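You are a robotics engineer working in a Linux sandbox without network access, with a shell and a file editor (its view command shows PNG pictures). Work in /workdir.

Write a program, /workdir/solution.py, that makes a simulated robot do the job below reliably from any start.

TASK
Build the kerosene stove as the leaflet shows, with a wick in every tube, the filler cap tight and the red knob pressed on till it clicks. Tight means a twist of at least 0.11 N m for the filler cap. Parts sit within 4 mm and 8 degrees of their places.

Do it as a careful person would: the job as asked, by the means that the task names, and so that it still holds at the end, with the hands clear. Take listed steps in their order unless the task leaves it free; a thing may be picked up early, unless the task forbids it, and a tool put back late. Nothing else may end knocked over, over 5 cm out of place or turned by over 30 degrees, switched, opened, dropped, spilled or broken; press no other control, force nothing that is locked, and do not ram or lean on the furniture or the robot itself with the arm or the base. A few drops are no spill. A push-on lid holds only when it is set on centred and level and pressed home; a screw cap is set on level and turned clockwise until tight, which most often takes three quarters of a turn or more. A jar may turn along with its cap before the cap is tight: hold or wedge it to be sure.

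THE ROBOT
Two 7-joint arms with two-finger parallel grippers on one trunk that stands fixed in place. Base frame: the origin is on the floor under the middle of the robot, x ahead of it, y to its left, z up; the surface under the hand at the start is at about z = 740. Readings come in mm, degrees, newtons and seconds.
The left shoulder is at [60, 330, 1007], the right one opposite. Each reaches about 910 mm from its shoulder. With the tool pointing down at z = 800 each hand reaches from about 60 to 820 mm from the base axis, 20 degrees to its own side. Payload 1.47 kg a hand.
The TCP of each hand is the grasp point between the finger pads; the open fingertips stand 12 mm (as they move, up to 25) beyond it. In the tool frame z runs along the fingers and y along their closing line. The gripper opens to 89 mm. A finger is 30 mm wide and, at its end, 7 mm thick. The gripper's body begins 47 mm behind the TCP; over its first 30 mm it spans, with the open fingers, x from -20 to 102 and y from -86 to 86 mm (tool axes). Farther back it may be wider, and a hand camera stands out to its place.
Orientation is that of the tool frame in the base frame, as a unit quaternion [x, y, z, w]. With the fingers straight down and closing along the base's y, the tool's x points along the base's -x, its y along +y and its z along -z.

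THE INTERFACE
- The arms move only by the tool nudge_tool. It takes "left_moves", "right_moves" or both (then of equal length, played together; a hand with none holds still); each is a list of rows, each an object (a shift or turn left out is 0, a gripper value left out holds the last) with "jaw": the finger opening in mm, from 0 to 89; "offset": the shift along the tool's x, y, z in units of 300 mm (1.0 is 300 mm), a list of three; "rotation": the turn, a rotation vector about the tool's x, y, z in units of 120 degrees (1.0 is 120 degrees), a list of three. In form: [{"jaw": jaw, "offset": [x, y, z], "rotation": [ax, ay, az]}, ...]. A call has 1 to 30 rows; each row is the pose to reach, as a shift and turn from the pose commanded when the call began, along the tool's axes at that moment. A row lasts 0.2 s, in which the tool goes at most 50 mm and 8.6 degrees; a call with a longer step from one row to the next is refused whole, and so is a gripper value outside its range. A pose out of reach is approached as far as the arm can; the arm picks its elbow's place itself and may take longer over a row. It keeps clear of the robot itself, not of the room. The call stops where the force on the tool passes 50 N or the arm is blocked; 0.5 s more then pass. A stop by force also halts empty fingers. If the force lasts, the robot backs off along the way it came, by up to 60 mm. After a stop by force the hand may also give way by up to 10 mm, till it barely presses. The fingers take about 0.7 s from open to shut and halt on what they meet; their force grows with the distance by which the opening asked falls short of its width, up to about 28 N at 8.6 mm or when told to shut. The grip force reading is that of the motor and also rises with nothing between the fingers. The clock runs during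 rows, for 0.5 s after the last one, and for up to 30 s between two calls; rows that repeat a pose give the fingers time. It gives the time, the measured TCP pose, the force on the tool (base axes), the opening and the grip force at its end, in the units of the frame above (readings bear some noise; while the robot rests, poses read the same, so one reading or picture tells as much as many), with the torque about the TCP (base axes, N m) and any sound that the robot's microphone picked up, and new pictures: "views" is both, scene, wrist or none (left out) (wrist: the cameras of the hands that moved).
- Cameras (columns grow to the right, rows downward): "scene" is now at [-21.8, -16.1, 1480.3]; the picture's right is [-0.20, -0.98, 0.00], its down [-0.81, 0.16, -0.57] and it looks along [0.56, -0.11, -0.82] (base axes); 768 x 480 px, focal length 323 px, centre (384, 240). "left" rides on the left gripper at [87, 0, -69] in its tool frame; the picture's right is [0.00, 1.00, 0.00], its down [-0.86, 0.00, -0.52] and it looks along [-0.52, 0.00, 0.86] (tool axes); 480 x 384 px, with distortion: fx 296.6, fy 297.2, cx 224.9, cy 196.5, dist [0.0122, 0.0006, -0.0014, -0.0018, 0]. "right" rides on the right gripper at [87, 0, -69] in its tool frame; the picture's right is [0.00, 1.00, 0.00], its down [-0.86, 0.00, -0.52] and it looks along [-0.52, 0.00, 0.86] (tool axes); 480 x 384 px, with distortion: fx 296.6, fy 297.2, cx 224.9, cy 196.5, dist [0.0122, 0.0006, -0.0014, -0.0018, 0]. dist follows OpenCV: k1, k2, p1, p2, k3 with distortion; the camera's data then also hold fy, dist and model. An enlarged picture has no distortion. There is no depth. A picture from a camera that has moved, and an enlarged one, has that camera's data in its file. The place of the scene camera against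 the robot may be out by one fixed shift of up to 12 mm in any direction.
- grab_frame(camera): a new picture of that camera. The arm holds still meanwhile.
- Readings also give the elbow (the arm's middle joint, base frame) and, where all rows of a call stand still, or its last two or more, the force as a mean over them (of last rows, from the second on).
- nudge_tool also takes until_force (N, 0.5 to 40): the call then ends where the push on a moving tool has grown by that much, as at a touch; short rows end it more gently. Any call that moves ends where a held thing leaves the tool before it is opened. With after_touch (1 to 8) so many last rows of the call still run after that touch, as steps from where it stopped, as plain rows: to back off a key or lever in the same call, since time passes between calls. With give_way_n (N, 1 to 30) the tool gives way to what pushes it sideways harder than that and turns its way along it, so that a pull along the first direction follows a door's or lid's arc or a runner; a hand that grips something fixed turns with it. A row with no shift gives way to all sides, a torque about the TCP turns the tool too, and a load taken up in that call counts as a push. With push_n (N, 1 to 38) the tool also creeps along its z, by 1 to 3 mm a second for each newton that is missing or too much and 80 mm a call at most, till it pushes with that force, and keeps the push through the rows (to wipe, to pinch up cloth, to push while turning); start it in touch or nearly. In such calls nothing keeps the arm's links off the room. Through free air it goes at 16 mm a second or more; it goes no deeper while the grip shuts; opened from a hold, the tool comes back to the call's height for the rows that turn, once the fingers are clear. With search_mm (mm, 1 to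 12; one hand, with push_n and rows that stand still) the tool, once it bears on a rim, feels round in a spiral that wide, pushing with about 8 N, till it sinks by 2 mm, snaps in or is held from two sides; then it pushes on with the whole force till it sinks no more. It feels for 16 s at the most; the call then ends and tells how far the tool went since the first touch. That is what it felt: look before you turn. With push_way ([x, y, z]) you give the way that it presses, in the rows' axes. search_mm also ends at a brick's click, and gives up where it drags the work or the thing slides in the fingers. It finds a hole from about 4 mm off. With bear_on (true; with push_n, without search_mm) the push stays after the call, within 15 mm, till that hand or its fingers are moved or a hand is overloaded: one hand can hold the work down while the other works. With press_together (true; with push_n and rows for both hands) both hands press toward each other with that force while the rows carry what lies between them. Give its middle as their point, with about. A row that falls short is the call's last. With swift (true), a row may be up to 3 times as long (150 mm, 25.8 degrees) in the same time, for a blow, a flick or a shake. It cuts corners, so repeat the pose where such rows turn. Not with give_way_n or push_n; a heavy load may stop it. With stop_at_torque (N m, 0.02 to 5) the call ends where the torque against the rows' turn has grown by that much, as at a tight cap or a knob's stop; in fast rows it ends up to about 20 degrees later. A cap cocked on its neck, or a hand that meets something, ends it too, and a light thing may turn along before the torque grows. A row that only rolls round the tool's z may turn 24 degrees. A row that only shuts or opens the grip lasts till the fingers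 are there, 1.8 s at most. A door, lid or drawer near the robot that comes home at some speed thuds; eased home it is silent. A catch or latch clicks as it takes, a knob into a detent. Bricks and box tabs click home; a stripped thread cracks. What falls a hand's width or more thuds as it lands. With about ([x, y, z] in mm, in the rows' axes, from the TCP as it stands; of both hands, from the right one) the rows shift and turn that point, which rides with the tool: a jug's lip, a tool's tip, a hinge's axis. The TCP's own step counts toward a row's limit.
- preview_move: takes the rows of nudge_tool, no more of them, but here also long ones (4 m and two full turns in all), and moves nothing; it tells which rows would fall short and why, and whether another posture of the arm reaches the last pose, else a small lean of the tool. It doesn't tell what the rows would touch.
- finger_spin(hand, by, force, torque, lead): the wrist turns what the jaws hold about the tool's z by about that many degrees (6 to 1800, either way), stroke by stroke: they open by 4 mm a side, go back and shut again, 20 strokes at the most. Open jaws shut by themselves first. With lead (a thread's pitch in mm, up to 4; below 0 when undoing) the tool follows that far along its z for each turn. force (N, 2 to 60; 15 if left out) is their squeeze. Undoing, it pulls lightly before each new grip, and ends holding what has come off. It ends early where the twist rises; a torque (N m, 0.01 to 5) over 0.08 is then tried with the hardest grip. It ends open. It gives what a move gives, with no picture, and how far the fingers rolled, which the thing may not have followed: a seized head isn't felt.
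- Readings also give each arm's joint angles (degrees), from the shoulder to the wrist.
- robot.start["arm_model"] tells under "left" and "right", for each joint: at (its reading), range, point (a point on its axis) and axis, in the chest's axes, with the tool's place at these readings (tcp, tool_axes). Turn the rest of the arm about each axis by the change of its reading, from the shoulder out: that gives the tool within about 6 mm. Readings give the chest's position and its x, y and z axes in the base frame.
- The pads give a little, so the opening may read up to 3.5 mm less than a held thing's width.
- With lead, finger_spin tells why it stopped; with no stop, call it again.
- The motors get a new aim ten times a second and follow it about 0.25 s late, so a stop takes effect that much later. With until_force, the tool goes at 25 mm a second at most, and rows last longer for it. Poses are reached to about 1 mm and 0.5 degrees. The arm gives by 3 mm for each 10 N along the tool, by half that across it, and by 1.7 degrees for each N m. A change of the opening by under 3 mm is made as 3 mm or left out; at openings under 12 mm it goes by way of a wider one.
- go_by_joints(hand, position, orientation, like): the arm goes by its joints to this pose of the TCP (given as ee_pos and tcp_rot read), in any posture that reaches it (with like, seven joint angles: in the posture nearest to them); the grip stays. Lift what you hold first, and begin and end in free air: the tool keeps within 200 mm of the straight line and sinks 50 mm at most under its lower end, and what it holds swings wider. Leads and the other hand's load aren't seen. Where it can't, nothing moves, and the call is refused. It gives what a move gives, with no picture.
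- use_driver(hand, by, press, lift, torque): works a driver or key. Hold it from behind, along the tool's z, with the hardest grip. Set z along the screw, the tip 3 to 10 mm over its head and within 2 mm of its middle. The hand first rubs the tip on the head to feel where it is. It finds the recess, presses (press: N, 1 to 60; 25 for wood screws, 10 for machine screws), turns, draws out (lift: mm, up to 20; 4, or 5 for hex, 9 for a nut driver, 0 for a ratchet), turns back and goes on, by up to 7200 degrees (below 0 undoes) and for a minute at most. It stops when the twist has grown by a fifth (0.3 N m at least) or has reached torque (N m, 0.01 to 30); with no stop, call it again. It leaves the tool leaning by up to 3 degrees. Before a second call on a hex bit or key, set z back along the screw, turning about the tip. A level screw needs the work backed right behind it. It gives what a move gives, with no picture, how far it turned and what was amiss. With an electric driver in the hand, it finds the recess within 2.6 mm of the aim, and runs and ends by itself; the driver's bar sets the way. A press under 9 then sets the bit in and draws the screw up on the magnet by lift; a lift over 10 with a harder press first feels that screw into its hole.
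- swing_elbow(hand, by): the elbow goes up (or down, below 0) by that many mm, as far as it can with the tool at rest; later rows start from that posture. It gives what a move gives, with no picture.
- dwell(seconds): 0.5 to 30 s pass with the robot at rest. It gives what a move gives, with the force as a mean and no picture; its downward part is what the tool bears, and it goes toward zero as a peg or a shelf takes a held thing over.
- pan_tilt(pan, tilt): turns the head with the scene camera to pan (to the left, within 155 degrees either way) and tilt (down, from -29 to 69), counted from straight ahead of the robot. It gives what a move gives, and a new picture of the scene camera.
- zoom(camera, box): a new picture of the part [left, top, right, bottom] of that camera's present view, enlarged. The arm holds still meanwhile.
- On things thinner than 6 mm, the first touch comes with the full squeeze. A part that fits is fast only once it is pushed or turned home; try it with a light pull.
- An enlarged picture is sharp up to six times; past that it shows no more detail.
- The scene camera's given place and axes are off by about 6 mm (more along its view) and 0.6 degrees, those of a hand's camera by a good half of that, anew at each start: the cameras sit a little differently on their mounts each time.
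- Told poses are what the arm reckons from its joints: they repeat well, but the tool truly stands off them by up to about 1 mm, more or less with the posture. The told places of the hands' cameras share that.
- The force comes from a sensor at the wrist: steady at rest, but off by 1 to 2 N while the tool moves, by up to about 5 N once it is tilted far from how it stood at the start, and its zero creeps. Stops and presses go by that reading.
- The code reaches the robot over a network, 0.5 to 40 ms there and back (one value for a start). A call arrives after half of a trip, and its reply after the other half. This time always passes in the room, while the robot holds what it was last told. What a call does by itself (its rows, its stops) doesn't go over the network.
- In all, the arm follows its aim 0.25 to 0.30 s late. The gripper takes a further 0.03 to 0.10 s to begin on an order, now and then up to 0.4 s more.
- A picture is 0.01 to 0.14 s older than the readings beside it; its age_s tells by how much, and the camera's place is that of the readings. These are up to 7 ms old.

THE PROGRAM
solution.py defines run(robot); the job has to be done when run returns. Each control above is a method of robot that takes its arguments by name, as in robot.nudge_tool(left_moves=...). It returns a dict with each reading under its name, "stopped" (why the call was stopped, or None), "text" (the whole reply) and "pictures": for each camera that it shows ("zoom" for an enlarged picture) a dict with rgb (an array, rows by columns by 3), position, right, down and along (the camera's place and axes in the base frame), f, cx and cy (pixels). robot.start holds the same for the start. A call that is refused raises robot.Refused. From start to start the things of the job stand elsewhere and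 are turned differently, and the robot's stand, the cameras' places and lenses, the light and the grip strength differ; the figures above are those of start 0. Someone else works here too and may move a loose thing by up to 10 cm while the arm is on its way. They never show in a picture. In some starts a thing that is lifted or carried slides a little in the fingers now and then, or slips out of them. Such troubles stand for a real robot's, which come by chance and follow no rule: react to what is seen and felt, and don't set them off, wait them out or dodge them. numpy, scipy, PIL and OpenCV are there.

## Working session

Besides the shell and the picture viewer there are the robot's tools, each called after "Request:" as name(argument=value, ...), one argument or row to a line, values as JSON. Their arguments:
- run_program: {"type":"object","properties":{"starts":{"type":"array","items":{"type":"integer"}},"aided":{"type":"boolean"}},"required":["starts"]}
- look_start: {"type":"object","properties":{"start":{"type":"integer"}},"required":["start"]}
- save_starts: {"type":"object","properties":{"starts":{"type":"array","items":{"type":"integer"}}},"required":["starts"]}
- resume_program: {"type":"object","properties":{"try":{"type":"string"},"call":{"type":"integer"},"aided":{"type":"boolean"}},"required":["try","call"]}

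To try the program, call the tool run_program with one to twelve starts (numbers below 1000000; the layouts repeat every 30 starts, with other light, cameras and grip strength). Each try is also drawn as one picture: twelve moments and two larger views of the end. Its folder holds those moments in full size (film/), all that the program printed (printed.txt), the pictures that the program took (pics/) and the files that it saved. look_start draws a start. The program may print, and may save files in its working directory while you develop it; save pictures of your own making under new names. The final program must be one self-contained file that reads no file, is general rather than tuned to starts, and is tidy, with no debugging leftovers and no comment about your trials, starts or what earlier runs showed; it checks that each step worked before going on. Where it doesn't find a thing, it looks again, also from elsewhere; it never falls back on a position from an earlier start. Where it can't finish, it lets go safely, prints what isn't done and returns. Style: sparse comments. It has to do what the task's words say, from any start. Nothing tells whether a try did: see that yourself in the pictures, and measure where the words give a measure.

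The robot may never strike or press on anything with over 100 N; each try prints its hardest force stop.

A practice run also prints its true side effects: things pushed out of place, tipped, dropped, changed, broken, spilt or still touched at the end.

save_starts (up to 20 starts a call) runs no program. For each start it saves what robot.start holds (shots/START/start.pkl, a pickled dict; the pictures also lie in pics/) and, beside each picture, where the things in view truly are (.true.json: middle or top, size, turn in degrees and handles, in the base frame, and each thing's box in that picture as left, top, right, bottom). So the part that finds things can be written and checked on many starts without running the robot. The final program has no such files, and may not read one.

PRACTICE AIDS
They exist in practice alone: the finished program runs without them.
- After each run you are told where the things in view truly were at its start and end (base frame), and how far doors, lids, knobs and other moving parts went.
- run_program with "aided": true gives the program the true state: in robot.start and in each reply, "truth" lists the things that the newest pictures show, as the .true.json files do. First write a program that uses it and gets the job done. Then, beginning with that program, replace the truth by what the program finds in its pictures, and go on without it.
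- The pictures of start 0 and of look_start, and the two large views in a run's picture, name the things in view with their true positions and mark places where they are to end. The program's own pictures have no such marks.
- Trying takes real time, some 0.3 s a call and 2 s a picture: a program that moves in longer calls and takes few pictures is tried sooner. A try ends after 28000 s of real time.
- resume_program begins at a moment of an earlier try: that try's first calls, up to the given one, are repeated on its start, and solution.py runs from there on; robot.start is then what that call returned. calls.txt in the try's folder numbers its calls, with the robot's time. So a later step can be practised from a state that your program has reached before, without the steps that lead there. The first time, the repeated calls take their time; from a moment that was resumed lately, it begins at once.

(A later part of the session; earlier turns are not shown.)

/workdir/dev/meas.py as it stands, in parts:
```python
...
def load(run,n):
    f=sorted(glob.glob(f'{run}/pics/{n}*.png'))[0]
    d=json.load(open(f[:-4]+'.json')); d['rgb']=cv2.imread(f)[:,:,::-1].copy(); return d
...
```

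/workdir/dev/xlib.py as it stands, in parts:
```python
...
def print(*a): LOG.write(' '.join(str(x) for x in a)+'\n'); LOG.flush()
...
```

Request:
run_program(
  starts=[30,31,32,33,34,35,36,37,38,39,40,41],
  aided=true,
)

```text
start 30: the program ran to its end; ended at 61 s after 40 calls; force stops 0; side effects: none; picture: runs/011_start30/film.png
truly, at the start (base frame, mm): stove tank middle [442.0, -39.0, 790.0], turned 176.0 degrees; wick middle [304.0, 354.0, 776.0], turned -91.0 degrees; wick middle [303.0, 314.0, 776.0], turned -91.0 degrees; wick middle [302.0, 274.0, 776.0], turned -91.0 degrees; wick middle [301.0, 235.0, 776.0], turned -91.0 degrees; wick middle [300.0, 195.0, 776.0], turned -91.0 degrees; wick middle [346.0, 353.0, 776.0], turned -91.0 degrees; wick middle [345.0, 313.0, 776.0], turned -91.0 degrees; wick middle [344.0, 273.0, 776.0], turned -91.0 degrees; wick middle [343.0, 233.0, 776.0], turned -91.0 degrees; wick middle [342.0, 193.0, 776.0], turned -91.0 degrees; inner sleeve middle [347.0, -324.0, 791.0], turned 99.0 degrees; outer sleeve middle [325.0, -488.0, 796.0], turned 131.0 degrees; heat shield middle [594.0, -417.0, 806.0], turned -13.0 degrees; flame spreader middle [481.0, -259.0, 762.0], turned 93.0 degrees; stove leg middle [318.0, -239.0, 818.0], turned -87.0 degrees
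truly, at the end (base frame, mm): stove tank middle [442.0, -39.0, 790.0], turned 176.0 degrees; wick middle [304.0, 354.0, 776.0], turned -91.0 degrees; wick middle [303.0, 314.0, 776.0], turned -91.0 degrees; wick middle [302.0, 274.0, 776.0], turned -91.0 degrees; wick middle [301.0, 235.0, 776.0], turned -91.0 degrees; wick middle [300.0, 195.0, 776.0], turned -91.0 degrees; wick middle [346.0, 353.0, 776.0], turned -91.0 degrees; wick middle [345.0, 313.0, 776.0], turned -91.0 degrees; wick middle [344.0, 273.0, 776.0], turned -91.0 degrees; wick middle [343.0, 233.0, 776.0], turned -91.0 degrees; wick middle [342.0, 193.0, 776.0], turned -91.0 degrees; inner sleeve middle [347.0, -324.0, 791.0], turned 99.0 degrees; outer sleeve middle [325.0, -488.0, 796.0], turned 131.0 degrees; heat shield middle [594.0, -417.0, 806.0], turned -13.0 degrees; flame spreader middle [481.0, -259.0, 762.0], turned 93.0 degrees; stove leg middle [318.0, -239.0, 818.0], turned -87.0 degrees

start 31: the program ran to its end; ended at 65 s after 43 calls; force stops 0; side effects: none; picture: runs/011_start31/film.png
truly, at the start (base frame, mm): stove tank middle [476.0, 62.0, 790.0], turned -81.0 degrees; wick middle [295.0, 455.0, 776.0], turned -90.0 degrees; wick middle [295.0, 415.0, 776.0], turned -90.0 degrees; wick middle [295.0, 375.0, 776.0], turned -90.0 degrees; wick middle [295.0, 335.0, 776.0], turned -90.0 degrees; wick middle [295.0, 295.0, 776.0], turned -90.0 degrees; wick middle [337.0, 455.0, 776.0], turned -90.0 degrees; wick middle [337.0, 415.0, 776.0], turned -90.0 degrees; wick middle [337.0, 375.0, 776.0], turned -90.0 degrees; wick middle [337.0, 335.0, 776.0], turned -90.0 degrees; wick middle [337.0, 295.0, 776.0], turned -90.0 degrees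; inner sleeve middle [754.0, -73.0, 782.0], turned 17.0 degrees; outer sleeve middle [298.0, -350.0, 797.0], turned 171.0 degrees; heat shield middle [493.0, -308.0, 806.0], turned 175.0 degrees; flame spreader middle [463.0, -140.0, 762.0], turned -90.0 degrees; stove leg middle [300.0, -130.0, 818.0], turned -90.0 degrees
truly, at the end (base frame, mm): stove tank middle [476.0, 62.0, 790.0], turned -81.0 degrees; wick middle [295.0, 455.0, 776.0], turned -90.0 degrees; wick middle [295.0, 415.0, 776.0], turned -90.0 degrees; wick middle [295.0, 375.0, 776.0], turned -90.0 degrees; wick middle [295.0, 335.0, 776.0], turned -90.0 degrees; wick middle [295.0, 295.0, 776.0], turned -90.0 degrees; wick middle [337.0, 455.0, 776.0], turned -90.0 degrees; wick middle [337.0, 415.0, 776.0], turned -90.0 degrees; wick middle [337.0, 375.0, 776.0], turned -90.0 degrees; wick middle [337.0, 335.0, 776.0], turned -90.0 degrees; wick middle [337.0, 295.0, 776.0], turned -90.0 degrees; inner sleeve middle [754.0, -73.0, 782.0], turned 17.0 degrees; outer sleeve middle [298.0, -350.0, 797.0], turned 171.0 degrees; heat shield middle [493.0, -308.0, 806.0], turned 175.0 degrees; flame spreader middle [463.0, -140.0, 762.0], turned -90.0 degrees; stove leg middle [300.0, -130.0, 818.0], turned -90.0 degrees

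start 32: the program ran to its end; ended at 62 s after 41 calls; force stops 0; side effects: none; picture: runs/011_start32/film.png
truly, at the start (base frame, mm): stove tank middle [528.0, 72.0, 790.0], turned -96.0 degrees; wick middle [345.0, 455.0, 776.0], turned -90.0 degrees; wick middle [345.0, 415.0, 776.0], turned -90.0 degrees; wick middle [345.0, 375.0, 776.0], turned -90.0 degrees; wick middle [345.0, 335.0, 776.0], turned -90.0 degrees; wick middle [345.0, 295.0, 776.0], turned -90.0 degrees; wick middle [387.0, 455.0, 776.0], turned -90.0 degrees; wick middle [387.0, 415.0, 776.0], turned -90.0 degrees; wick middle [387.0, 375.0, 776.0], turned -90.0 degrees; wick middle [387.0, 335.0, 776.0], turned -90.0 degrees; wick middle [387.0, 295.0, 776.0], turned -90.0 degrees; inner sleeve middle [646.0, -159.0, 791.0], turned -35.0 degrees; outer sleeve middle [415.0, -332.0, 799.0], turned -58.0 degrees; heat shield middle [627.0, -355.0, 804.0], turned 20.0 degrees; flame spreader middle [526.0, -144.0, 762.0], turned -98.0 degrees; stove leg middle [366.0, -110.0, 818.0], turned -98.0 degrees
truly, at the end (base frame, mm): stove tank middle [528.0, 72.0, 790.0], turned -96.0 degrees; wick middle [345.0, 455.0, 776.0], turned -90.0 degrees; wick middle [345.0, 415.0, 776.0], turned -90.0 degrees; wick middle [345.0, 375.0, 776.0], turned -90.0 degrees; wick middle [345.0, 335.0, 776.0], turned -90.0 degrees; wick middle [345.0, 295.0, 776.0], turned -90.0 degrees; wick middle [387.0, 455.0, 776.0], turned -90.0 degrees; wick middle [387.0, 415.0, 776.0], turned -90.0 degrees; wick middle [387.0, 375.0, 776.0], turned -90.0 degrees; wick middle [387.0, 335.0, 776.0], turned -90.0 degrees; wick middle [387.0, 295.0, 776.0], turned -90.0 degrees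; inner sleeve middle [646.0, -159.0, 791.0], turned -35.0 degrees; outer sleeve middle [415.0, -332.0, 799.0], turned -58.0 degrees; heat shield middle [627.0, -355.0, 804.0], turned 20.0 degrees; flame spreader middle [526.0, -144.0, 762.0], turned -98.0 degrees; stove leg middle [366.0, -110.0, 818.0], turned -98.0 degrees

start 33: the program ran to its end; ended at 63 s after 41 calls; force stops 0; side effects: none; picture: runs/011_start33/film.png
truly, at the start (base frame, mm): stove tank middle [485.0, 11.0, 790.0], turned -91.0 degrees; wick middle [302.0, 401.0, 776.0], turned -91.0 degrees; wick middle [301.0, 361.0, 776.0], turned -91.0 degrees; wick middle [300.0, 321.0, 776.0], turned -91.0 degrees; wick middle [299.0, 281.0, 776.0], turned -91.0 degrees; wick middle [298.0, 241.0, 776.0], turned -91.0 degrees; wick middle [344.0, 400.0, 776.0], turned -91.0 degrees; wick middle [343.0, 360.0, 776.0], turned -91.0 degrees; wick middle [342.0, 320.0, 776.0], turned -91.0 degrees; wick middle [341.0, 280.0, 776.0], turned -91.0 degrees; wick middle [340.0, 240.0, 776.0], turned -91.0 degrees; inner sleeve middle [608.0, -214.0, 788.0], turned 5.0 degrees; outer sleeve middle [378.0, -423.0, 799.0], turned -106.0 degrees; heat shield middle [555.0, -401.0, 804.0], turned -171.0 degrees; flame spreader middle [450.0, -228.0, 762.0], turned 137.0 degrees; stove leg middle [289.0, -176.0, 818.0], turned -93.0 degrees
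truly, at the end (base frame, mm): stove tank middle [485.0, 11.0, 790.0], turned -91.0 degrees; wick middle [302.0, 401.0, 776.0], turned -91.0 degrees; wick middle [301.0, 361.0, 776.0], turned -91.0 degrees; wick middle [300.0, 321.0, 776.0], turned -91.0 degrees; wick middle [299.0, 281.0, 776.0], turned -91.0 degrees; wick middle [298.0, 241.0, 776.0], turned -91.0 degrees; wick middle [344.0, 400.0, 776.0], turned -91.0 degrees; wick middle [343.0, 360.0, 776.0], turned -91.0 degrees; wick middle [342.0, 320.0, 776.0], turned -91.0 degrees; wick middle [341.0, 280.0, 776.0], turned -91.0 degrees; wick middle [340.0, 240.0, 776.0], turned -91.0 degrees; inner sleeve middle [608.0, -214.0, 788.0], turned 5.0 degrees; outer sleeve middle [378.0, -423.0, 799.0], turned -106.0 degrees; heat shield middle [555.0, -401.0, 804.0], turned -171.0 degrees; flame spreader middle [450.0, -228.0, 762.0], turned 137.0 degrees; stove leg middle [289.0, -176.0, 818.0], turned -93.0 degrees

start 34: the program ran to its end; ended at 63 s after 40 calls; force stops 0; side effects: none; picture: runs/011_start34/film.png
truly, at the start (base frame, mm): stove tank middle [549.0, -61.0, 790.0], turned -91.0 degrees; wick middle [395.0, 355.0, 776.0], turned -90.0 degrees; wick middle [395.0, 315.0, 776.0], turned -90.0 degrees; wick middle [395.0, 275.0, 776.0], turned -90.0 degrees; wick middle [395.0, 235.0, 776.0], turned -90.0 degrees; wick middle [395.0, 195.0, 776.0], turned -90.0 degrees; wick middle [437.0, 355.0, 776.0], turned -90.0 degrees; wick middle [437.0, 315.0, 776.0], turned -90.0 degrees; wick middle [437.0, 275.0, 776.0], turned -90.0 degrees; wick middle [437.0, 235.0, 776.0], turned -90.0 degrees; wick middle [437.0, 195.0, 776.0], turned -90.0 degrees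; inner sleeve middle [470.0, -314.0, 791.0], turned 162.0 degrees; outer sleeve middle [421.0, -488.0, 797.0], turned -137.0 degrees; heat shield middle [644.0, -413.0, 806.0], turned 175.0 degrees; flame spreader middle [563.0, -240.0, 762.0], turned -90.0 degrees; stove leg middle [400.0, -230.0, 818.0], turned -90.0 degrees
truly, at the end (base frame, mm): stove tank middle [549.0, -61.0, 790.0], turned -91.0 degrees; wick middle [395.0, 355.0, 776.0], turned -90.0 degrees; wick middle [395.0, 315.0, 776.0], turned -90.0 degrees; wick middle [395.0, 275.0, 776.0], turned -90.0 degrees; wick middle [395.0, 235.0, 776.0], turned -90.0 degrees; wick middle [395.0, 195.0, 776.0], turned -90.0 degrees; wick middle [437.0, 355.0, 776.0], turned -90.0 degrees; wick middle [437.0, 315.0, 776.0], turned -90.0 degrees; wick middle [437.0, 275.0, 776.0], turned -90.0 degrees; wick middle [437.0, 235.0, 776.0], turned -90.0 degrees; wick middle [437.0, 195.0, 776.0], turned -90.0 degrees; inner sleeve middle [470.0, -314.0, 791.0], turned 162.0 degrees; outer sleeve middle [421.0, -488.0, 797.0], turned -137.0 degrees; heat shield middle [644.0, -413.0, 806.0], turned 175.0 degrees; flame spreader middle [563.0, -240.0, 762.0], turned -90.0 degrees; stove leg middle [400.0, -230.0, 818.0], turned -90.0 degrees

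start 35: the program ran to its end; ended at 61 s after 40 calls; force stops 0; side effects: none; picture: runs/011_start35/film.png
truly, at the start (base frame, mm): stove tank middle [520.0, -51.0, 790.0], turned -93.0 degrees; wick middle [387.0, 350.0, 776.0], turned -89.0 degrees; wick middle [388.0, 310.0, 776.0], turned -89.0 degrees; wick middle [389.0, 270.0, 776.0], turned -89.0 degrees; wick middle [390.0, 230.0, 776.0], turned -89.0 degrees; wick middle [390.0, 190.0, 776.0], turned -89.0 degrees; wick middle [429.0, 351.0, 776.0], turned -89.0 degrees; wick middle [430.0, 311.0, 776.0], turned -89.0 degrees; wick middle [431.0, 271.0, 776.0], turned -89.0 degrees; wick middle [432.0, 231.0, 776.0], turned -89.0 degrees; wick middle [432.0, 191.0, 776.0], turned -89.0 degrees; inner sleeve middle [795.0, -73.0, 782.0], turned -179.0 degrees; outer sleeve middle [402.0, -456.0, 797.0], turned 95.0 degrees; heat shield middle [656.0, -431.0, 806.0], turned 6.0 degrees; flame spreader middle [563.0, -240.0, 762.0], turned -90.0 degrees; stove leg middle [400.0, -230.0, 818.0], turned -90.0 degrees
truly, at the end (base frame, mm): stove tank middle [520.0, -51.0, 790.0], turned -93.0 degrees; wick middle [387.0, 350.0, 776.0], turned -89.0 degrees; wick middle [388.0, 310.0, 776.0], turned -89.0 degrees; wick middle [389.0, 270.0, 776.0], turned -89.0 degrees; wick middle [390.0, 230.0, 776.0], turned -89.0 degrees; wick middle [390.0, 190.0, 776.0], turned -89.0 degrees; wick middle [429.0, 351.0, 776.0], turned -89.0 degrees; wick middle [430.0, 311.0, 776.0], turned -89.0 degrees; wick middle [431.0, 271.0, 776.0], turned -89.0 degrees; wick middle [432.0, 231.0, 776.0], turned -89.0 degrees; wick middle [432.0, 191.0, 776.0], turned -89.0 degrees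; inner sleeve middle [795.0, -73.0, 782.0], turned -179.0 degrees; outer sleeve middle [402.0, -456.0, 797.0], turned 95.0 degrees; heat shield middle [656.0, -431.0, 806.0], turned 6.0 degrees; flame spreader middle [563.0, -240.0, 762.0], turned -90.0 degrees; stove leg middle [400.0, -230.0, 818.0], turned -90.0 degrees

start 36: the program ran to its end; ended at 61 s after 40 calls; force stops 0; side effects: none; picture: runs/011_start36/film.png
truly, at the start (base frame, mm): stove tank middle [473.0, -38.0, 790.0], turned 83.0 degrees; wick middle [295.0, 355.0, 776.0], turned -90.0 degrees; wick middle [295.0, 315.0, 776.0], turned -90.0 degrees; wick middle [295.0, 275.0, 776.0], turned -90.0 degrees; wick middle [295.0, 235.0, 776.0], turned -90.0 degrees; wick middle [295.0, 195.0, 776.0], turned -90.0 degrees; wick middle [337.0, 355.0, 776.0], turned -90.0 degrees; wick middle [337.0, 315.0, 776.0], turned -90.0 degrees; wick middle [337.0, 275.0, 776.0], turned -90.0 degrees; wick middle [337.0, 235.0, 776.0], turned -90.0 degrees; wick middle [337.0, 195.0, 776.0], turned -90.0 degrees; inner sleeve middle [670.0, -224.0, 782.0], turned -69.0 degrees; outer sleeve middle [305.0, -404.0, 799.0], turned 28.0 degrees; heat shield middle [544.0, -420.0, 806.0], turned 148.0 degrees; flame spreader middle [463.0, -240.0, 762.0], turned -90.0 degrees; stove leg middle [300.0, -230.0, 818.0], turned -90.0 degrees
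truly, at the end (base frame, mm): stove tank middle [473.0, -38.0, 790.0], turned 83.0 degrees; wick middle [295.0, 355.0, 776.0], turned -90.0 degrees; wick middle [295.0, 315.0, 776.0], turned -90.0 degrees; wick middle [295.0, 275.0, 776.0], turned -90.0 degrees; wick middle [295.0, 235.0, 776.0], turned -90.0 degrees; wick middle [295.0, 195.0, 776.0], turned -90.0 degrees; wick middle [337.0, 355.0, 776.0], turned -90.0 degrees; wick middle [337.0, 315.0, 776.0], turned -90.0 degrees; wick middle [337.0, 275.0, 776.0], turned -90.0 degrees; wick middle [337.0, 235.0, 776.0], turned -90.0 degrees; wick middle [337.0, 195.0, 776.0], turned -90.0 degrees; inner sleeve middle [670.0, -224.0, 782.0], turned -69.0 degrees; outer sleeve middle [305.0, -404.0, 799.0], turned 28.0 degrees; heat shield middle [544.0, -420.0, 806.0], turned 148.0 degrees; flame spreader middle [463.0, -240.0, 762.0], turned -90.0 degrees; stove leg middle [300.0, -230.0, 818.0], turned -90.0 degrees

start 37: the program ran to its end; ended at 62 s after 42 calls; force stops 0; side effects: none; picture: runs/011_start37/film.png
truly, at the start (base frame, mm): stove tank middle [499.0, 51.0, 790.0], turned 7.0 degrees; wick middle [281.0, 379.0, 776.0], turned -90.0 degrees; wick middle [281.0, 339.0, 776.0], turned -90.0 degrees; wick middle [281.0, 299.0, 776.0], turned -90.0 degrees; wick middle [323.0, 459.0, 776.0], turned -90.0 degrees; wick middle [323.0, 419.0, 776.0], turned -90.0 degrees; wick middle [323.0, 379.0, 776.0], turned -90.0 degrees; wick middle [323.0, 339.0, 776.0], turned -90.0 degrees; wick middle [323.0, 299.0, 776.0], turned -90.0 degrees; inner sleeve middle [560.0, -140.0, 791.0], turned -90.0 degrees; outer sleeve middle [301.0, -226.0, 799.0], turned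 111.0 degrees; heat shield middle [537.0, -300.0, 806.0], turned -54.0 degrees; flame spreader middle [463.0, -140.0, 762.0], turned -90.0 degrees; stove leg middle [300.0, -130.0, 818.0], turned -90.0 degrees; stove leg middle [345.0, -130.0, 818.0], turned -90.0 degrees; stove leg middle [390.0, -130.0, 818.0], turned -90.0 degrees
truly, at the end (base frame, mm): stove tank middle [499.0, 51.0, 790.0], turned 7.0 degrees; wick middle [281.0, 459.0, 776.0], turned -90.0 degrees; wick middle [281.0, 419.0, 776.0], turned -90.0 degrees; wick middle [281.0, 379.0, 776.0], turned -90.0 degrees; wick middle [281.0, 339.0, 776.0], turned -90.0 degrees; wick middle [281.0, 299.0, 776.0], turned -90.0 degrees; wick middle [323.0, 459.0, 776.0], turned -90.0 degrees; wick middle [323.0, 419.0, 776.0], turned -90.0 degrees; wick middle [323.0, 379.0, 776.0], turned -90.0 degrees; wick middle [323.0, 339.0, 776.0], turned -90.0 degrees; wick middle [323.0, 299.0, 776.0], turned -90.0 degrees; inner sleeve middle [560.0, -140.0, 791.0], turned -90.0 degrees; outer sleeve middle [301.0, -226.0, 799.0], turned 111.0 degrees; heat shield middle [537.0, -300.0, 806.0], turned -54.0 degrees; flame spreader middle [463.0, -140.0, 762.0], turned -90.0 degrees; stove leg middle [300.0, -130.0, 818.0], turned -90.0 degrees

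start 38: the program ran to its end; ended at 62 s after 41 calls; force stops 0; side effects: none; picture: runs/011_start38/film.png
truly, at the start (base frame, mm): stove tank middle [516.0, 54.0, 790.0], turned 178.0 degrees; wick middle [329.0, 432.0, 776.0], turned -87.0 degrees; wick middle [331.0, 392.0, 776.0], turned -87.0 degrees; wick middle [333.0, 352.0, 776.0], turned -87.0 degrees; wick middle [335.0, 312.0, 776.0], turned -87.0 degrees; wick middle [337.0, 272.0, 776.0], turned -87.0 degrees; wick middle [371.0, 434.0, 776.0], turned -87.0 degrees; wick middle [373.0, 395.0, 776.0], turned -87.0 degrees; wick middle [375.0, 355.0, 776.0], turned -87.0 degrees; wick middle [377.0, 315.0, 776.0], turned -87.0 degrees; wick middle [379.0, 275.0, 776.0], turned -87.0 degrees; inner sleeve middle [667.0, -134.0, 789.0], turned -111.0 degrees; outer sleeve middle [358.0, -364.0, 797.0], turned 177.0 degrees; heat shield middle [668.0, -312.0, 804.0], turned 74.0 degrees; flame spreader middle [517.0, -142.0, 762.0], turned -88.0 degrees; stove leg middle [353.0, -137.0, 818.0], turned -88.0 degrees
truly, at the end (base frame, mm): stove tank middle [516.0, 54.0, 790.0], turned 178.0 degrees; wick middle [329.0, 432.0, 776.0], turned -87.0 degrees; wick middle [331.0, 392.0, 776.0], turned -87.0 degrees; wick middle [333.0, 352.0, 776.0], turned -87.0 degrees; wick middle [335.0, 312.0, 776.0], turned -87.0 degrees; wick middle [337.0, 272.0, 776.0], turned -87.0 degrees; wick middle [371.0, 434.0, 776.0], turned -87.0 degrees; wick middle [373.0, 395.0, 776.0], turned -87.0 degrees; wick middle [375.0, 355.0, 776.0], turned -87.0 degrees; wick middle [377.0, 315.0, 776.0], turned -87.0 degrees; wick middle [379.0, 275.0, 776.0], turned -87.0 degrees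; inner sleeve middle [667.0, -134.0, 789.0], turned -111.0 degrees; outer sleeve middle [358.0, -364.0, 797.0], turned 177.0 degrees; heat shield middle [668.0, -312.0, 804.0], turned 74.0 degrees; flame spreader middle [517.0, -142.0, 762.0], turned -88.0 degrees; stove leg middle [353.0, -137.0, 818.0], turned -88.0 degrees

start 39: the program ran to its end; ended at 67 s after 40 calls; force stops 0; side effects: none; picture: runs/011_start39/film.png
truly, at the start (base frame, mm): stove tank middle [723.0, 12.0, 790.0], turned -90.0 degrees; wick middle [552.0, 411.0, 776.0], turned -93.0 degrees; wick middle [550.0, 371.0, 776.0], turned -93.0 degrees; wick middle [547.0, 331.0, 776.0], turned -93.0 degrees; wick middle [545.0, 291.0, 776.0], turned -93.0 degrees; wick middle [542.0, 251.0, 776.0], turned -93.0 degrees; wick middle [594.0, 408.0, 776.0], turned -93.0 degrees; wick middle [592.0, 369.0, 776.0], turned -93.0 degrees; wick middle [589.0, 329.0, 776.0], turned -93.0 degrees; wick middle [587.0, 289.0, 776.0], turned -93.0 degrees; wick middle [584.0, 249.0, 776.0], turned -93.0 degrees; inner sleeve middle [855.0, -164.0, 788.0], turned -53.0 degrees; outer sleeve middle [563.0, -367.0, 799.0], turned -161.0 degrees; heat shield middle [756.0, -390.0, 806.0], turned 25.0 degrees; flame spreader middle [712.0, -214.0, 762.0], turned 147.0 degrees; stove leg middle [550.0, -180.0, 818.0], turned -90.0 degrees
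truly, at the end (base frame, mm): stove tank middle [723.0, 12.0, 790.0], turned -90.0 degrees; wick middle [552.0, 411.0, 776.0], turned -93.0 degrees; wick middle [550.0, 371.0, 776.0], turned -93.0 degrees; wick middle [547.0, 331.0, 776.0], turned -93.0 degrees; wick middle [545.0, 291.0, 776.0], turned -93.0 degrees; wick middle [542.0, 251.0, 776.0], turned -93.0 degrees; wick middle [594.0, 408.0, 776.0], turned -93.0 degrees; wick middle [592.0, 369.0, 776.0], turned -93.0 degrees; wick middle [589.0, 329.0, 776.0], turned -93.0 degrees; wick middle [587.0, 289.0, 776.0], turned -93.0 degrees; wick middle [584.0, 249.0, 776.0], turned -93.0 degrees; inner sleeve middle [855.0, -164.0, 788.0], turned -53.0 degrees; outer sleeve middle [563.0, -367.0, 799.0], turned -161.0 degrees; heat shield middle [756.0, -390.0, 806.0], turned 25.0 degrees; flame spreader middle [712.0, -214.0, 762.0], turned 147.0 degrees; stove leg middle [550.0, -180.0, 818.0], turned -90.0 degrees

start 40: the program ran to its end; ended at 63 s after 41 calls; force stops 0; side effects: none; picture: runs/011_start40/film.png
truly, at the start (base frame, mm): stove tank middle [436.0, -30.0, 790.0], turned -5.0 degrees; wick middle [312.0, 347.0, 776.0], turned -86.0 degrees; wick middle [315.0, 307.0, 776.0], turned -86.0 degrees; wick middle [318.0, 267.0, 776.0], turned -86.0 degrees; wick middle [321.0, 227.0, 776.0], turned -86.0 degrees; wick middle [323.0, 187.0, 776.0], turned -86.0 degrees; wick middle [354.0, 350.0, 776.0], turned -86.0 degrees; wick middle [357.0, 310.0, 776.0], turned -86.0 degrees; wick middle [360.0, 270.0, 776.0], turned -86.0 degrees; wick middle [362.0, 230.0, 776.0], turned -86.0 degrees; wick middle [365.0, 190.0, 776.0], turned -86.0 degrees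; inner sleeve middle [690.0, -131.0, 782.0], turned 10.0 degrees; outer sleeve middle [308.0, -347.0, 799.0], turned -54.0 degrees; heat shield middle [532.0, -486.0, 805.0], turned -61.0 degrees; flame spreader middle [463.0, -240.0, 762.0], turned -90.0 degrees; stove leg middle [300.0, -230.0, 818.0], turned -90.0 degrees
truly, at the end (base frame, mm): stove tank middle [436.0, -30.0, 790.0], turned -5.0 degrees; wick middle [312.0, 347.0, 776.0], turned -86.0 degrees; wick middle [315.0, 307.0, 776.0], turned -86.0 degrees; wick middle [318.0, 267.0, 776.0], turned -86.0 degrees; wick middle [321.0, 227.0, 776.0], turned -86.0 degrees; wick middle [323.0, 187.0, 776.0], turned -86.0 degrees; wick middle [354.0, 350.0, 776.0], turned -86.0 degrees; wick middle [357.0, 310.0, 776.0], turned -86.0 degrees; wick middle [360.0, 270.0, 776.0], turned -86.0 degrees; wick middle [362.0, 230.0, 776.0], turned -86.0 degrees; wick middle [365.0, 190.0, 776.0], turned -86.0 degrees; inner sleeve middle [690.0, -131.0, 782.0], turned 10.0 degrees; outer sleeve middle [308.0, -347.0, 799.0], turned -54.0 degrees; heat shield middle [532.0, -486.0, 805.0], turned -61.0 degrees; flame spreader middle [463.0, -240.0, 762.0], turned -90.0 degrees; stove leg middle [300.0, -230.0, 818.0], turned -90.0 degrees

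start 41: the program ran to its end; ended at 64 s after 42 calls; force stops 0; side effects: none; picture: runs/011_start41/film.png
truly, at the start (base frame, mm): stove tank middle [618.0, 128.0, 790.0], turned 0.0 degrees; wick middle [445.0, 505.0, 776.0], turned -90.0 degrees; wick middle [445.0, 465.0, 776.0], turned -90.0 degrees; wick middle [445.0, 425.0, 776.0], turned -90.0 degrees; wick middle [445.0, 385.0, 776.0], turned -90.0 degrees; wick middle [445.0, 345.0, 776.0], turned -90.0 degrees; wick middle [487.0, 505.0, 776.0], turned -90.0 degrees; wick middle [487.0, 465.0, 776.0], turned -90.0 degrees; wick middle [487.0, 425.0, 776.0], turned -90.0 degrees; wick middle [487.0, 385.0, 776.0], turned -90.0 degrees; wick middle [487.0, 345.0, 776.0], turned -90.0 degrees; inner sleeve middle [875.0, 23.0, 782.0], turned 146.0 degrees; outer sleeve middle [463.0, -182.0, 799.0], turned 75.0 degrees; heat shield middle [726.0, -309.0, 804.0], turned 162.0 degrees; flame spreader middle [612.0, -134.0, 762.0], turned -73.0 degrees; stove leg middle [450.0, -80.0, 818.0], turned -90.0 degrees
truly, at the end (base frame, mm): stove tank middle [618.0, 128.0, 790.0], turned 0.0 degrees; wick middle [445.0, 505.0, 776.0], turned -90.0 degrees; wick middle [445.0, 465.0, 776.0], turned -90.0 degrees; wick middle [445.0, 425.0, 776.0], turned -90.0 degrees; wick middle [445.0, 385.0, 776.0], turned -90.0 degrees; wick middle [445.0, 345.0, 776.0], turned -90.0 degrees; wick middle [487.0, 505.0, 776.0], turned -90.0 degrees; wick middle [487.0, 465.0, 776.0], turned -90.0 degrees; wick middle [487.0, 425.0, 776.0], turned -90.0 degrees; wick middle [487.0, 385.0, 776.0], turned -90.0 degrees; wick middle [487.0, 345.0, 776.0], turned -90.0 degrees; inner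 sleeve middle [875.0, 23.0, 782.0], turned 146.0 degrees; outer sleeve middle [463.0, -182.0, 799.0], turned 75.0 degrees; heat shield middle [726.0, -309.0, 804.0], turned 162.0 degrees; flame spreader middle [612.0, -134.0, 762.0], turned -73.0 degrees; stove leg middle [450.0, -80.0, 818.0], turned -90.0 degrees
```

```bash
cd /workdir; grep -c settle runs/011*/log.txt | tr '\n' ' '; grep -h 'TROUBLE\|none\|refus' runs/011*/log.txt | cut -c1-200; du -sh runs/011_start30; df -h . | tail -1
```

```text
runs/011_start30/log.txt:0 runs/011_start31/log.txt:3 runs/011_start32/log.txt:2 runs/011_start33/log.txt:2 runs/011_start34/log.txt:1 runs/011_start35/log.txt:1 runs/011_start36/log.txt:1 runs/011_start37/log.txt:3 runs/011_start38/log.txt:2 runs/011_start39/log.txt:1 runs/011_start40/log.txt:1 runs/011_start41/log.txt:3 21M	runs/011_start30
/dev/vda        252G  1.9G   80G   3% /
```

```bash
cd /workdir; cat > dev/sv.py <<'EOF'
import pickle,cv2,glob,numpy as np
def survey(s):
    d=pickle.load(open(sorted(glob.glob(f'/workdir/runs/*_start{s}/survey.pkl'))[-1],'rb'))
    for p in d['pics']: p['rgb']=cv2.imdecode(p['rgb'],1)
    return d
def mont(ims,cols,out,s=1,rgb=True):
    if s!=1: ims=[cv2.resize(i,None,fx=s,fy=s,interpolation=cv2.INTER_AREA if s<1 else cv2.INTER_CUBIC) for i in ims]
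    H=max(i.shape[0] for i in ims);W=max(i.shape[1] for i in ims); rows=(len(ims)+cols-1)//cols
    M=np.zeros((rows*H,cols*W,3),np.uint8)
    for k,i in enumerate(ims): M[k//cols*H:k//cols*H+i.shape[0],k%cols*W:k%cols*W+i.shape[1]]=i if i.ndim==3 else i[...,None]
    cv2.imwrite(f'/workdir/view/{out}.png',M[:,:,::-1] if rgb else M)
EOF
python3 - <<'EOF'
import sys; sys.path.insert(0,'dev')
from sv import *
mont([survey(s)['pics'][0]['rgb'][20:400,60:708] for s in range(30,42)],3,'a',.9)
for s in range(30,42):
    d=survey(s); from collections import Counter
    print(s,dict(Counter(t['name'] for t in d['truth'])))
print([(i,p['cam'],p['tag']) for i,p in enumerate(d['pics'])])
EOF
```

```text
30 {'stove tank': 1, 'wick': 10, 'inner sleeve': 1, 'outer sleeve': 1, 'heat shield': 1, 'flame spreader': 1, 'stove leg': 1}
31 {'stove tank': 1, 'wick': 10, 'inner sleeve': 1, 'outer sleeve': 1, 'heat shield': 1, 'flame spreader': 1, 'stove leg': 1}
32 {'stove tank': 1, 'wick': 10, 'inner sleeve': 1, 'outer sleeve': 1, 'heat shield': 1, 'flame spreader': 1, 'stove leg': 1}
33 {'stove tank': 1, 'wick': 10, 'inner sleeve': 1, 'outer sleeve': 1, 'heat shield': 1, 'flame spreader': 1, 'stove leg': 1}
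34 {'stove tank': 1, 'wick': 10, 'inner sleeve': 1, 'outer sleeve': 1, 'heat shield': 1, 'flame spreader': 1, 'stove leg': 1}
35 {'stove tank': 1, 'wick': 10, 'inner sleeve': 1, 'outer sleeve': 1, 'heat shield': 1, 'flame spreader': 1, 'stove leg': 1}
36 {'stove tank': 1, 'wick': 10, 'inner sleeve': 1, 'outer sleeve': 1, 'heat shield': 1, 'flame spreader': 1, 'stove leg': 1}
37 {'stove tank': 1, 'wick': 10, 'inner sleeve': 1, 'outer sleeve': 1, 'heat shield': 1, 'flame spreader': 1, 'stove leg': 3}
38 {'stove tank': 1, 'wick': 10, 'inner sleeve': 1, 'outer sleeve': 1, 'heat shield': 1, 'flame spreader': 1, 'stove leg': 1}
39 {'stove tank': 1, 'wick': 10, 'inner sleeve': 1, 'outer sleeve': 1, 'heat shield': 1, 'flame spreader': 1, 'stove leg': 1}
40 {'stove tank': 1, 'wick': 10, 'inner sleeve': 1, 'outer sleeve': 1, 'heat shield': 1, 'flame spreader': 1, 'stove leg': 1}
41 {'stove tank': 1, 'wick': 10, 'inner sleeve': 1, 'outer sleeve': 1, 'heat shield': 1, 'flame spreader': 1, 'stove leg': 1}
[(0, 'scene', 'scene'), (1, 'scene', 'scene'), (2, 'scene', 'scene'), (3, 'scene', 'scene'), (4, 'scene', 'scene'), (5, 'left', 'park'), (6, 'left', 'board'), (7, 'left', 'tank'), (8, 'left', 'tankz'), (9, 'left', 'tank'), (10, 'left', 'tankz'), (11, 'left', 'tank'), (12, 'left', 'tankz'), (13, 'left', 'board'), (14, 'right', 'park'), (15, 'right', 'board'), (16, 'right', 'tank'), (17, 'right', 'tankz'), (18, 'right', 'tank'), (19, 'right', 'tankz'), (20, 'right', 'tank'), (21, 'right', 'tankz'), (22, 'right', 'board')]
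```

View /workdir/view/a.png

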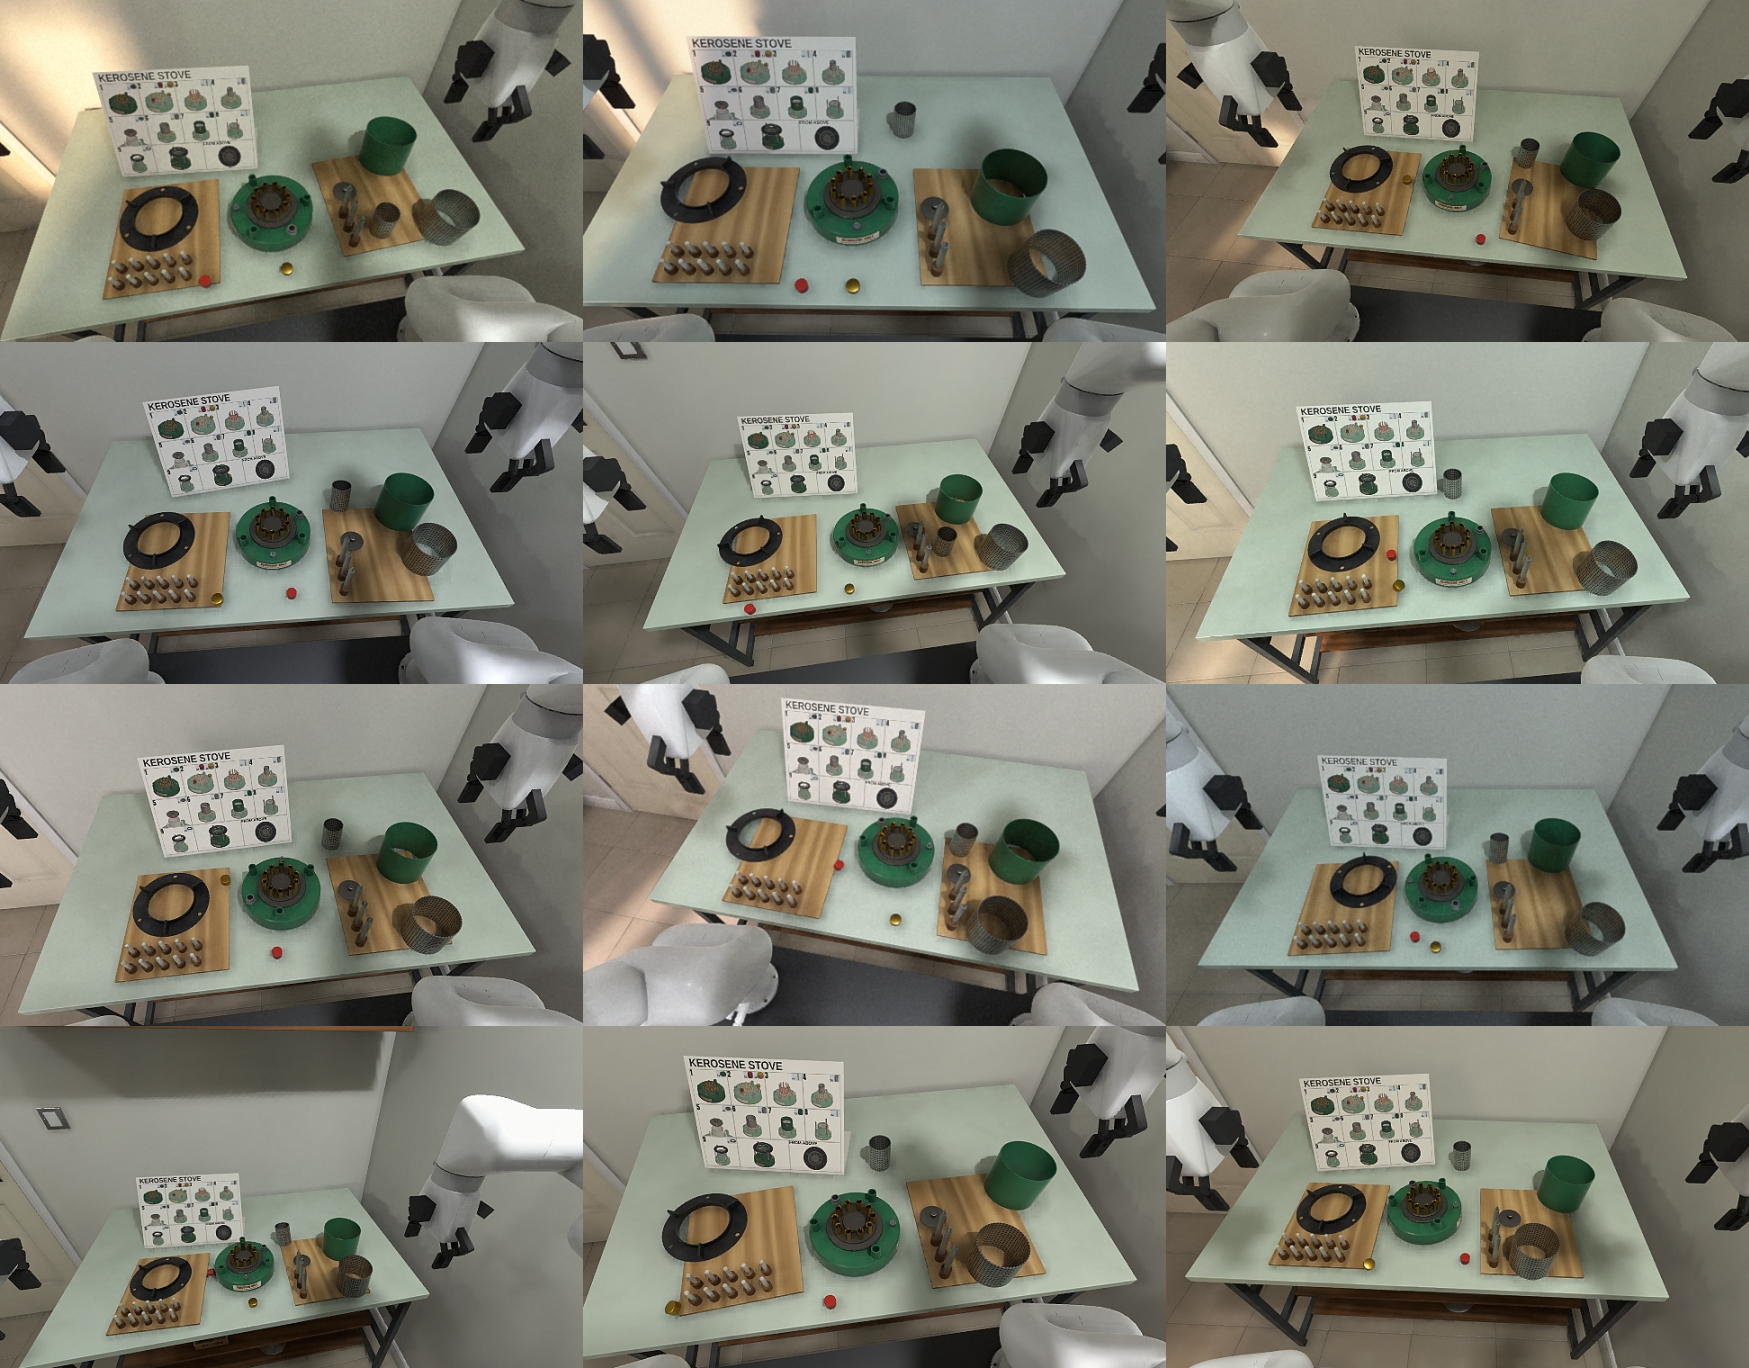

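```bash
cd /workdir; cat dev/m_parts.py | cut -c1-260 | sed -n 5,40p; python3 - <<'EOF'
import sys; sys.path.insert(0,'dev')
from sv import *
ims=[]
for s in (30,33,37,38):
    d=survey(s)
    ims+=[d['pics'][i]['rgb'] for i in (15,22,6)]
mont(ims,3,'a',1.15)
EOF
```

```text
def pol(r,a): return r*np.cos(np.radians(a)),r*np.sin(np.radians(a))
def tri(E,obs):
    A=0;b=0
    for n,uv in obs:
        v=V(load(run,n)).fix(np.array(list(E.values()))); r=v.plane(uv,0)-v.c; r/=np.linalg.norm(r); M=np.eye(3)-np.outer(r,r); A=A+M; b=b+M@v.c
    return np.linalg.solve(A,b).round(1)
def L(ns): return [V(load(run,n)) for n in ns.split()]
out=[]
def keep(): out.append(cv2.resize(cv2.imread('view/fit.png'),None,fx=.8,fy=.8,interpolation=cv2.INTER_AREA))
print('wicks')
def m(d,O):
    cur=[];sol=[]
    for i in range(2):
        for j in range(5):
            x,y=(i-.5)*d['dx'],(j-2)*d['dy']
            cur+=[circ(x,y,d['hz'],d['hr'],24),circ(x,y,d['hz'],d['hi'],16),sides(O,x,y,d['wr'],d['hz']+3,50,6),circ(x,y,d['wz'],d['wr'],16)]
            sol+=[(x,y,d['hr'],0,0,d['hz']),(x,y,d['wr'],0,0,d['wz'])]
    return cur,sol
d=dict(x=316,y=375,z=749,yaw=0,dx=42,dy=40,hz=20,hr=11,hi=6,wr=5,wz=52,**EL)
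fit(L('039 040 043 044 046 047 050 051'),0,d,m,'x y yaw dx dy hz hr hi wr wz'.split(),widths=(8,6,4,3,2),draw=[5]); keep()
print('ring',tri(EL,[('055',(163,606-384)),('057',(197,879-768)),('062',(200,114))]),tri(EL,[('055',(379,874-768)),('057',(310,1066-768)),('062',(313,319))]))
print('ring',tri(EL,[('057',(197,879-768)),('062',(200,114))]),tri(EL,[('057',(310,1066-768)),('062',(313,319))]),tri(EL,[('057',(101,1065-768)),('062',(87,317))]))
print('legs',[V(load(run,'081')).fix(np.array(list(ER.values()))).plane(uv,887).round(1) for uv in [(296,527-384),(185,703-384)]])
def m(d,O):
    cur=[];sol=[]
    for j in range(3):
        x,y=(j-1)*d['dx'],0
        cur+=[circ(x,y,d['hz'],d['hr'],24),sides(O,x,y,d['wr'],d['hz']+3,120,12),circ(x,y,d['wz'],d['wr'],24)]
        sol+=[(x,y,d['hr'],0,0,d['hz']),(x,y,d['wr'],0,0,d['wz'])]
    return cur,sol
d=dict(x=345,y=-130,z=749,yaw=0,dx=45,hz=28,hr=13,wr=7,wz=126,**ER)
fit(L('081 084'),0,d,m,'x y yaw dx hz hr wr wz'.split(),widths=(8,6,4,3,2),draw=[0]); keep()
print('spreader')
def m(d,O): return [circ(0,0,d['dz'],d['dr'],60),circ(0,0,d['kz'],d['kr'],30),circ(0,0,d['cz'],d['cr'],30)],[(0,0,d['dr'],0,0,d['dz']),(0,0,d['cr'],0,0,d['cz'])]
d=dict(x=463,y=-140,z=749,yaw=0,dz=10,dr=35,kz=27,kr=6,cz=25,cr=8.5,**ER)
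fit(L('088 091 093'),0,d,m,'x y dz dr kr cz cr'.split(),widths=(12,8,6,4,3,2),draw=[0],prior={'x':(463,.3),'y':(-140,.3)}); keep()
```

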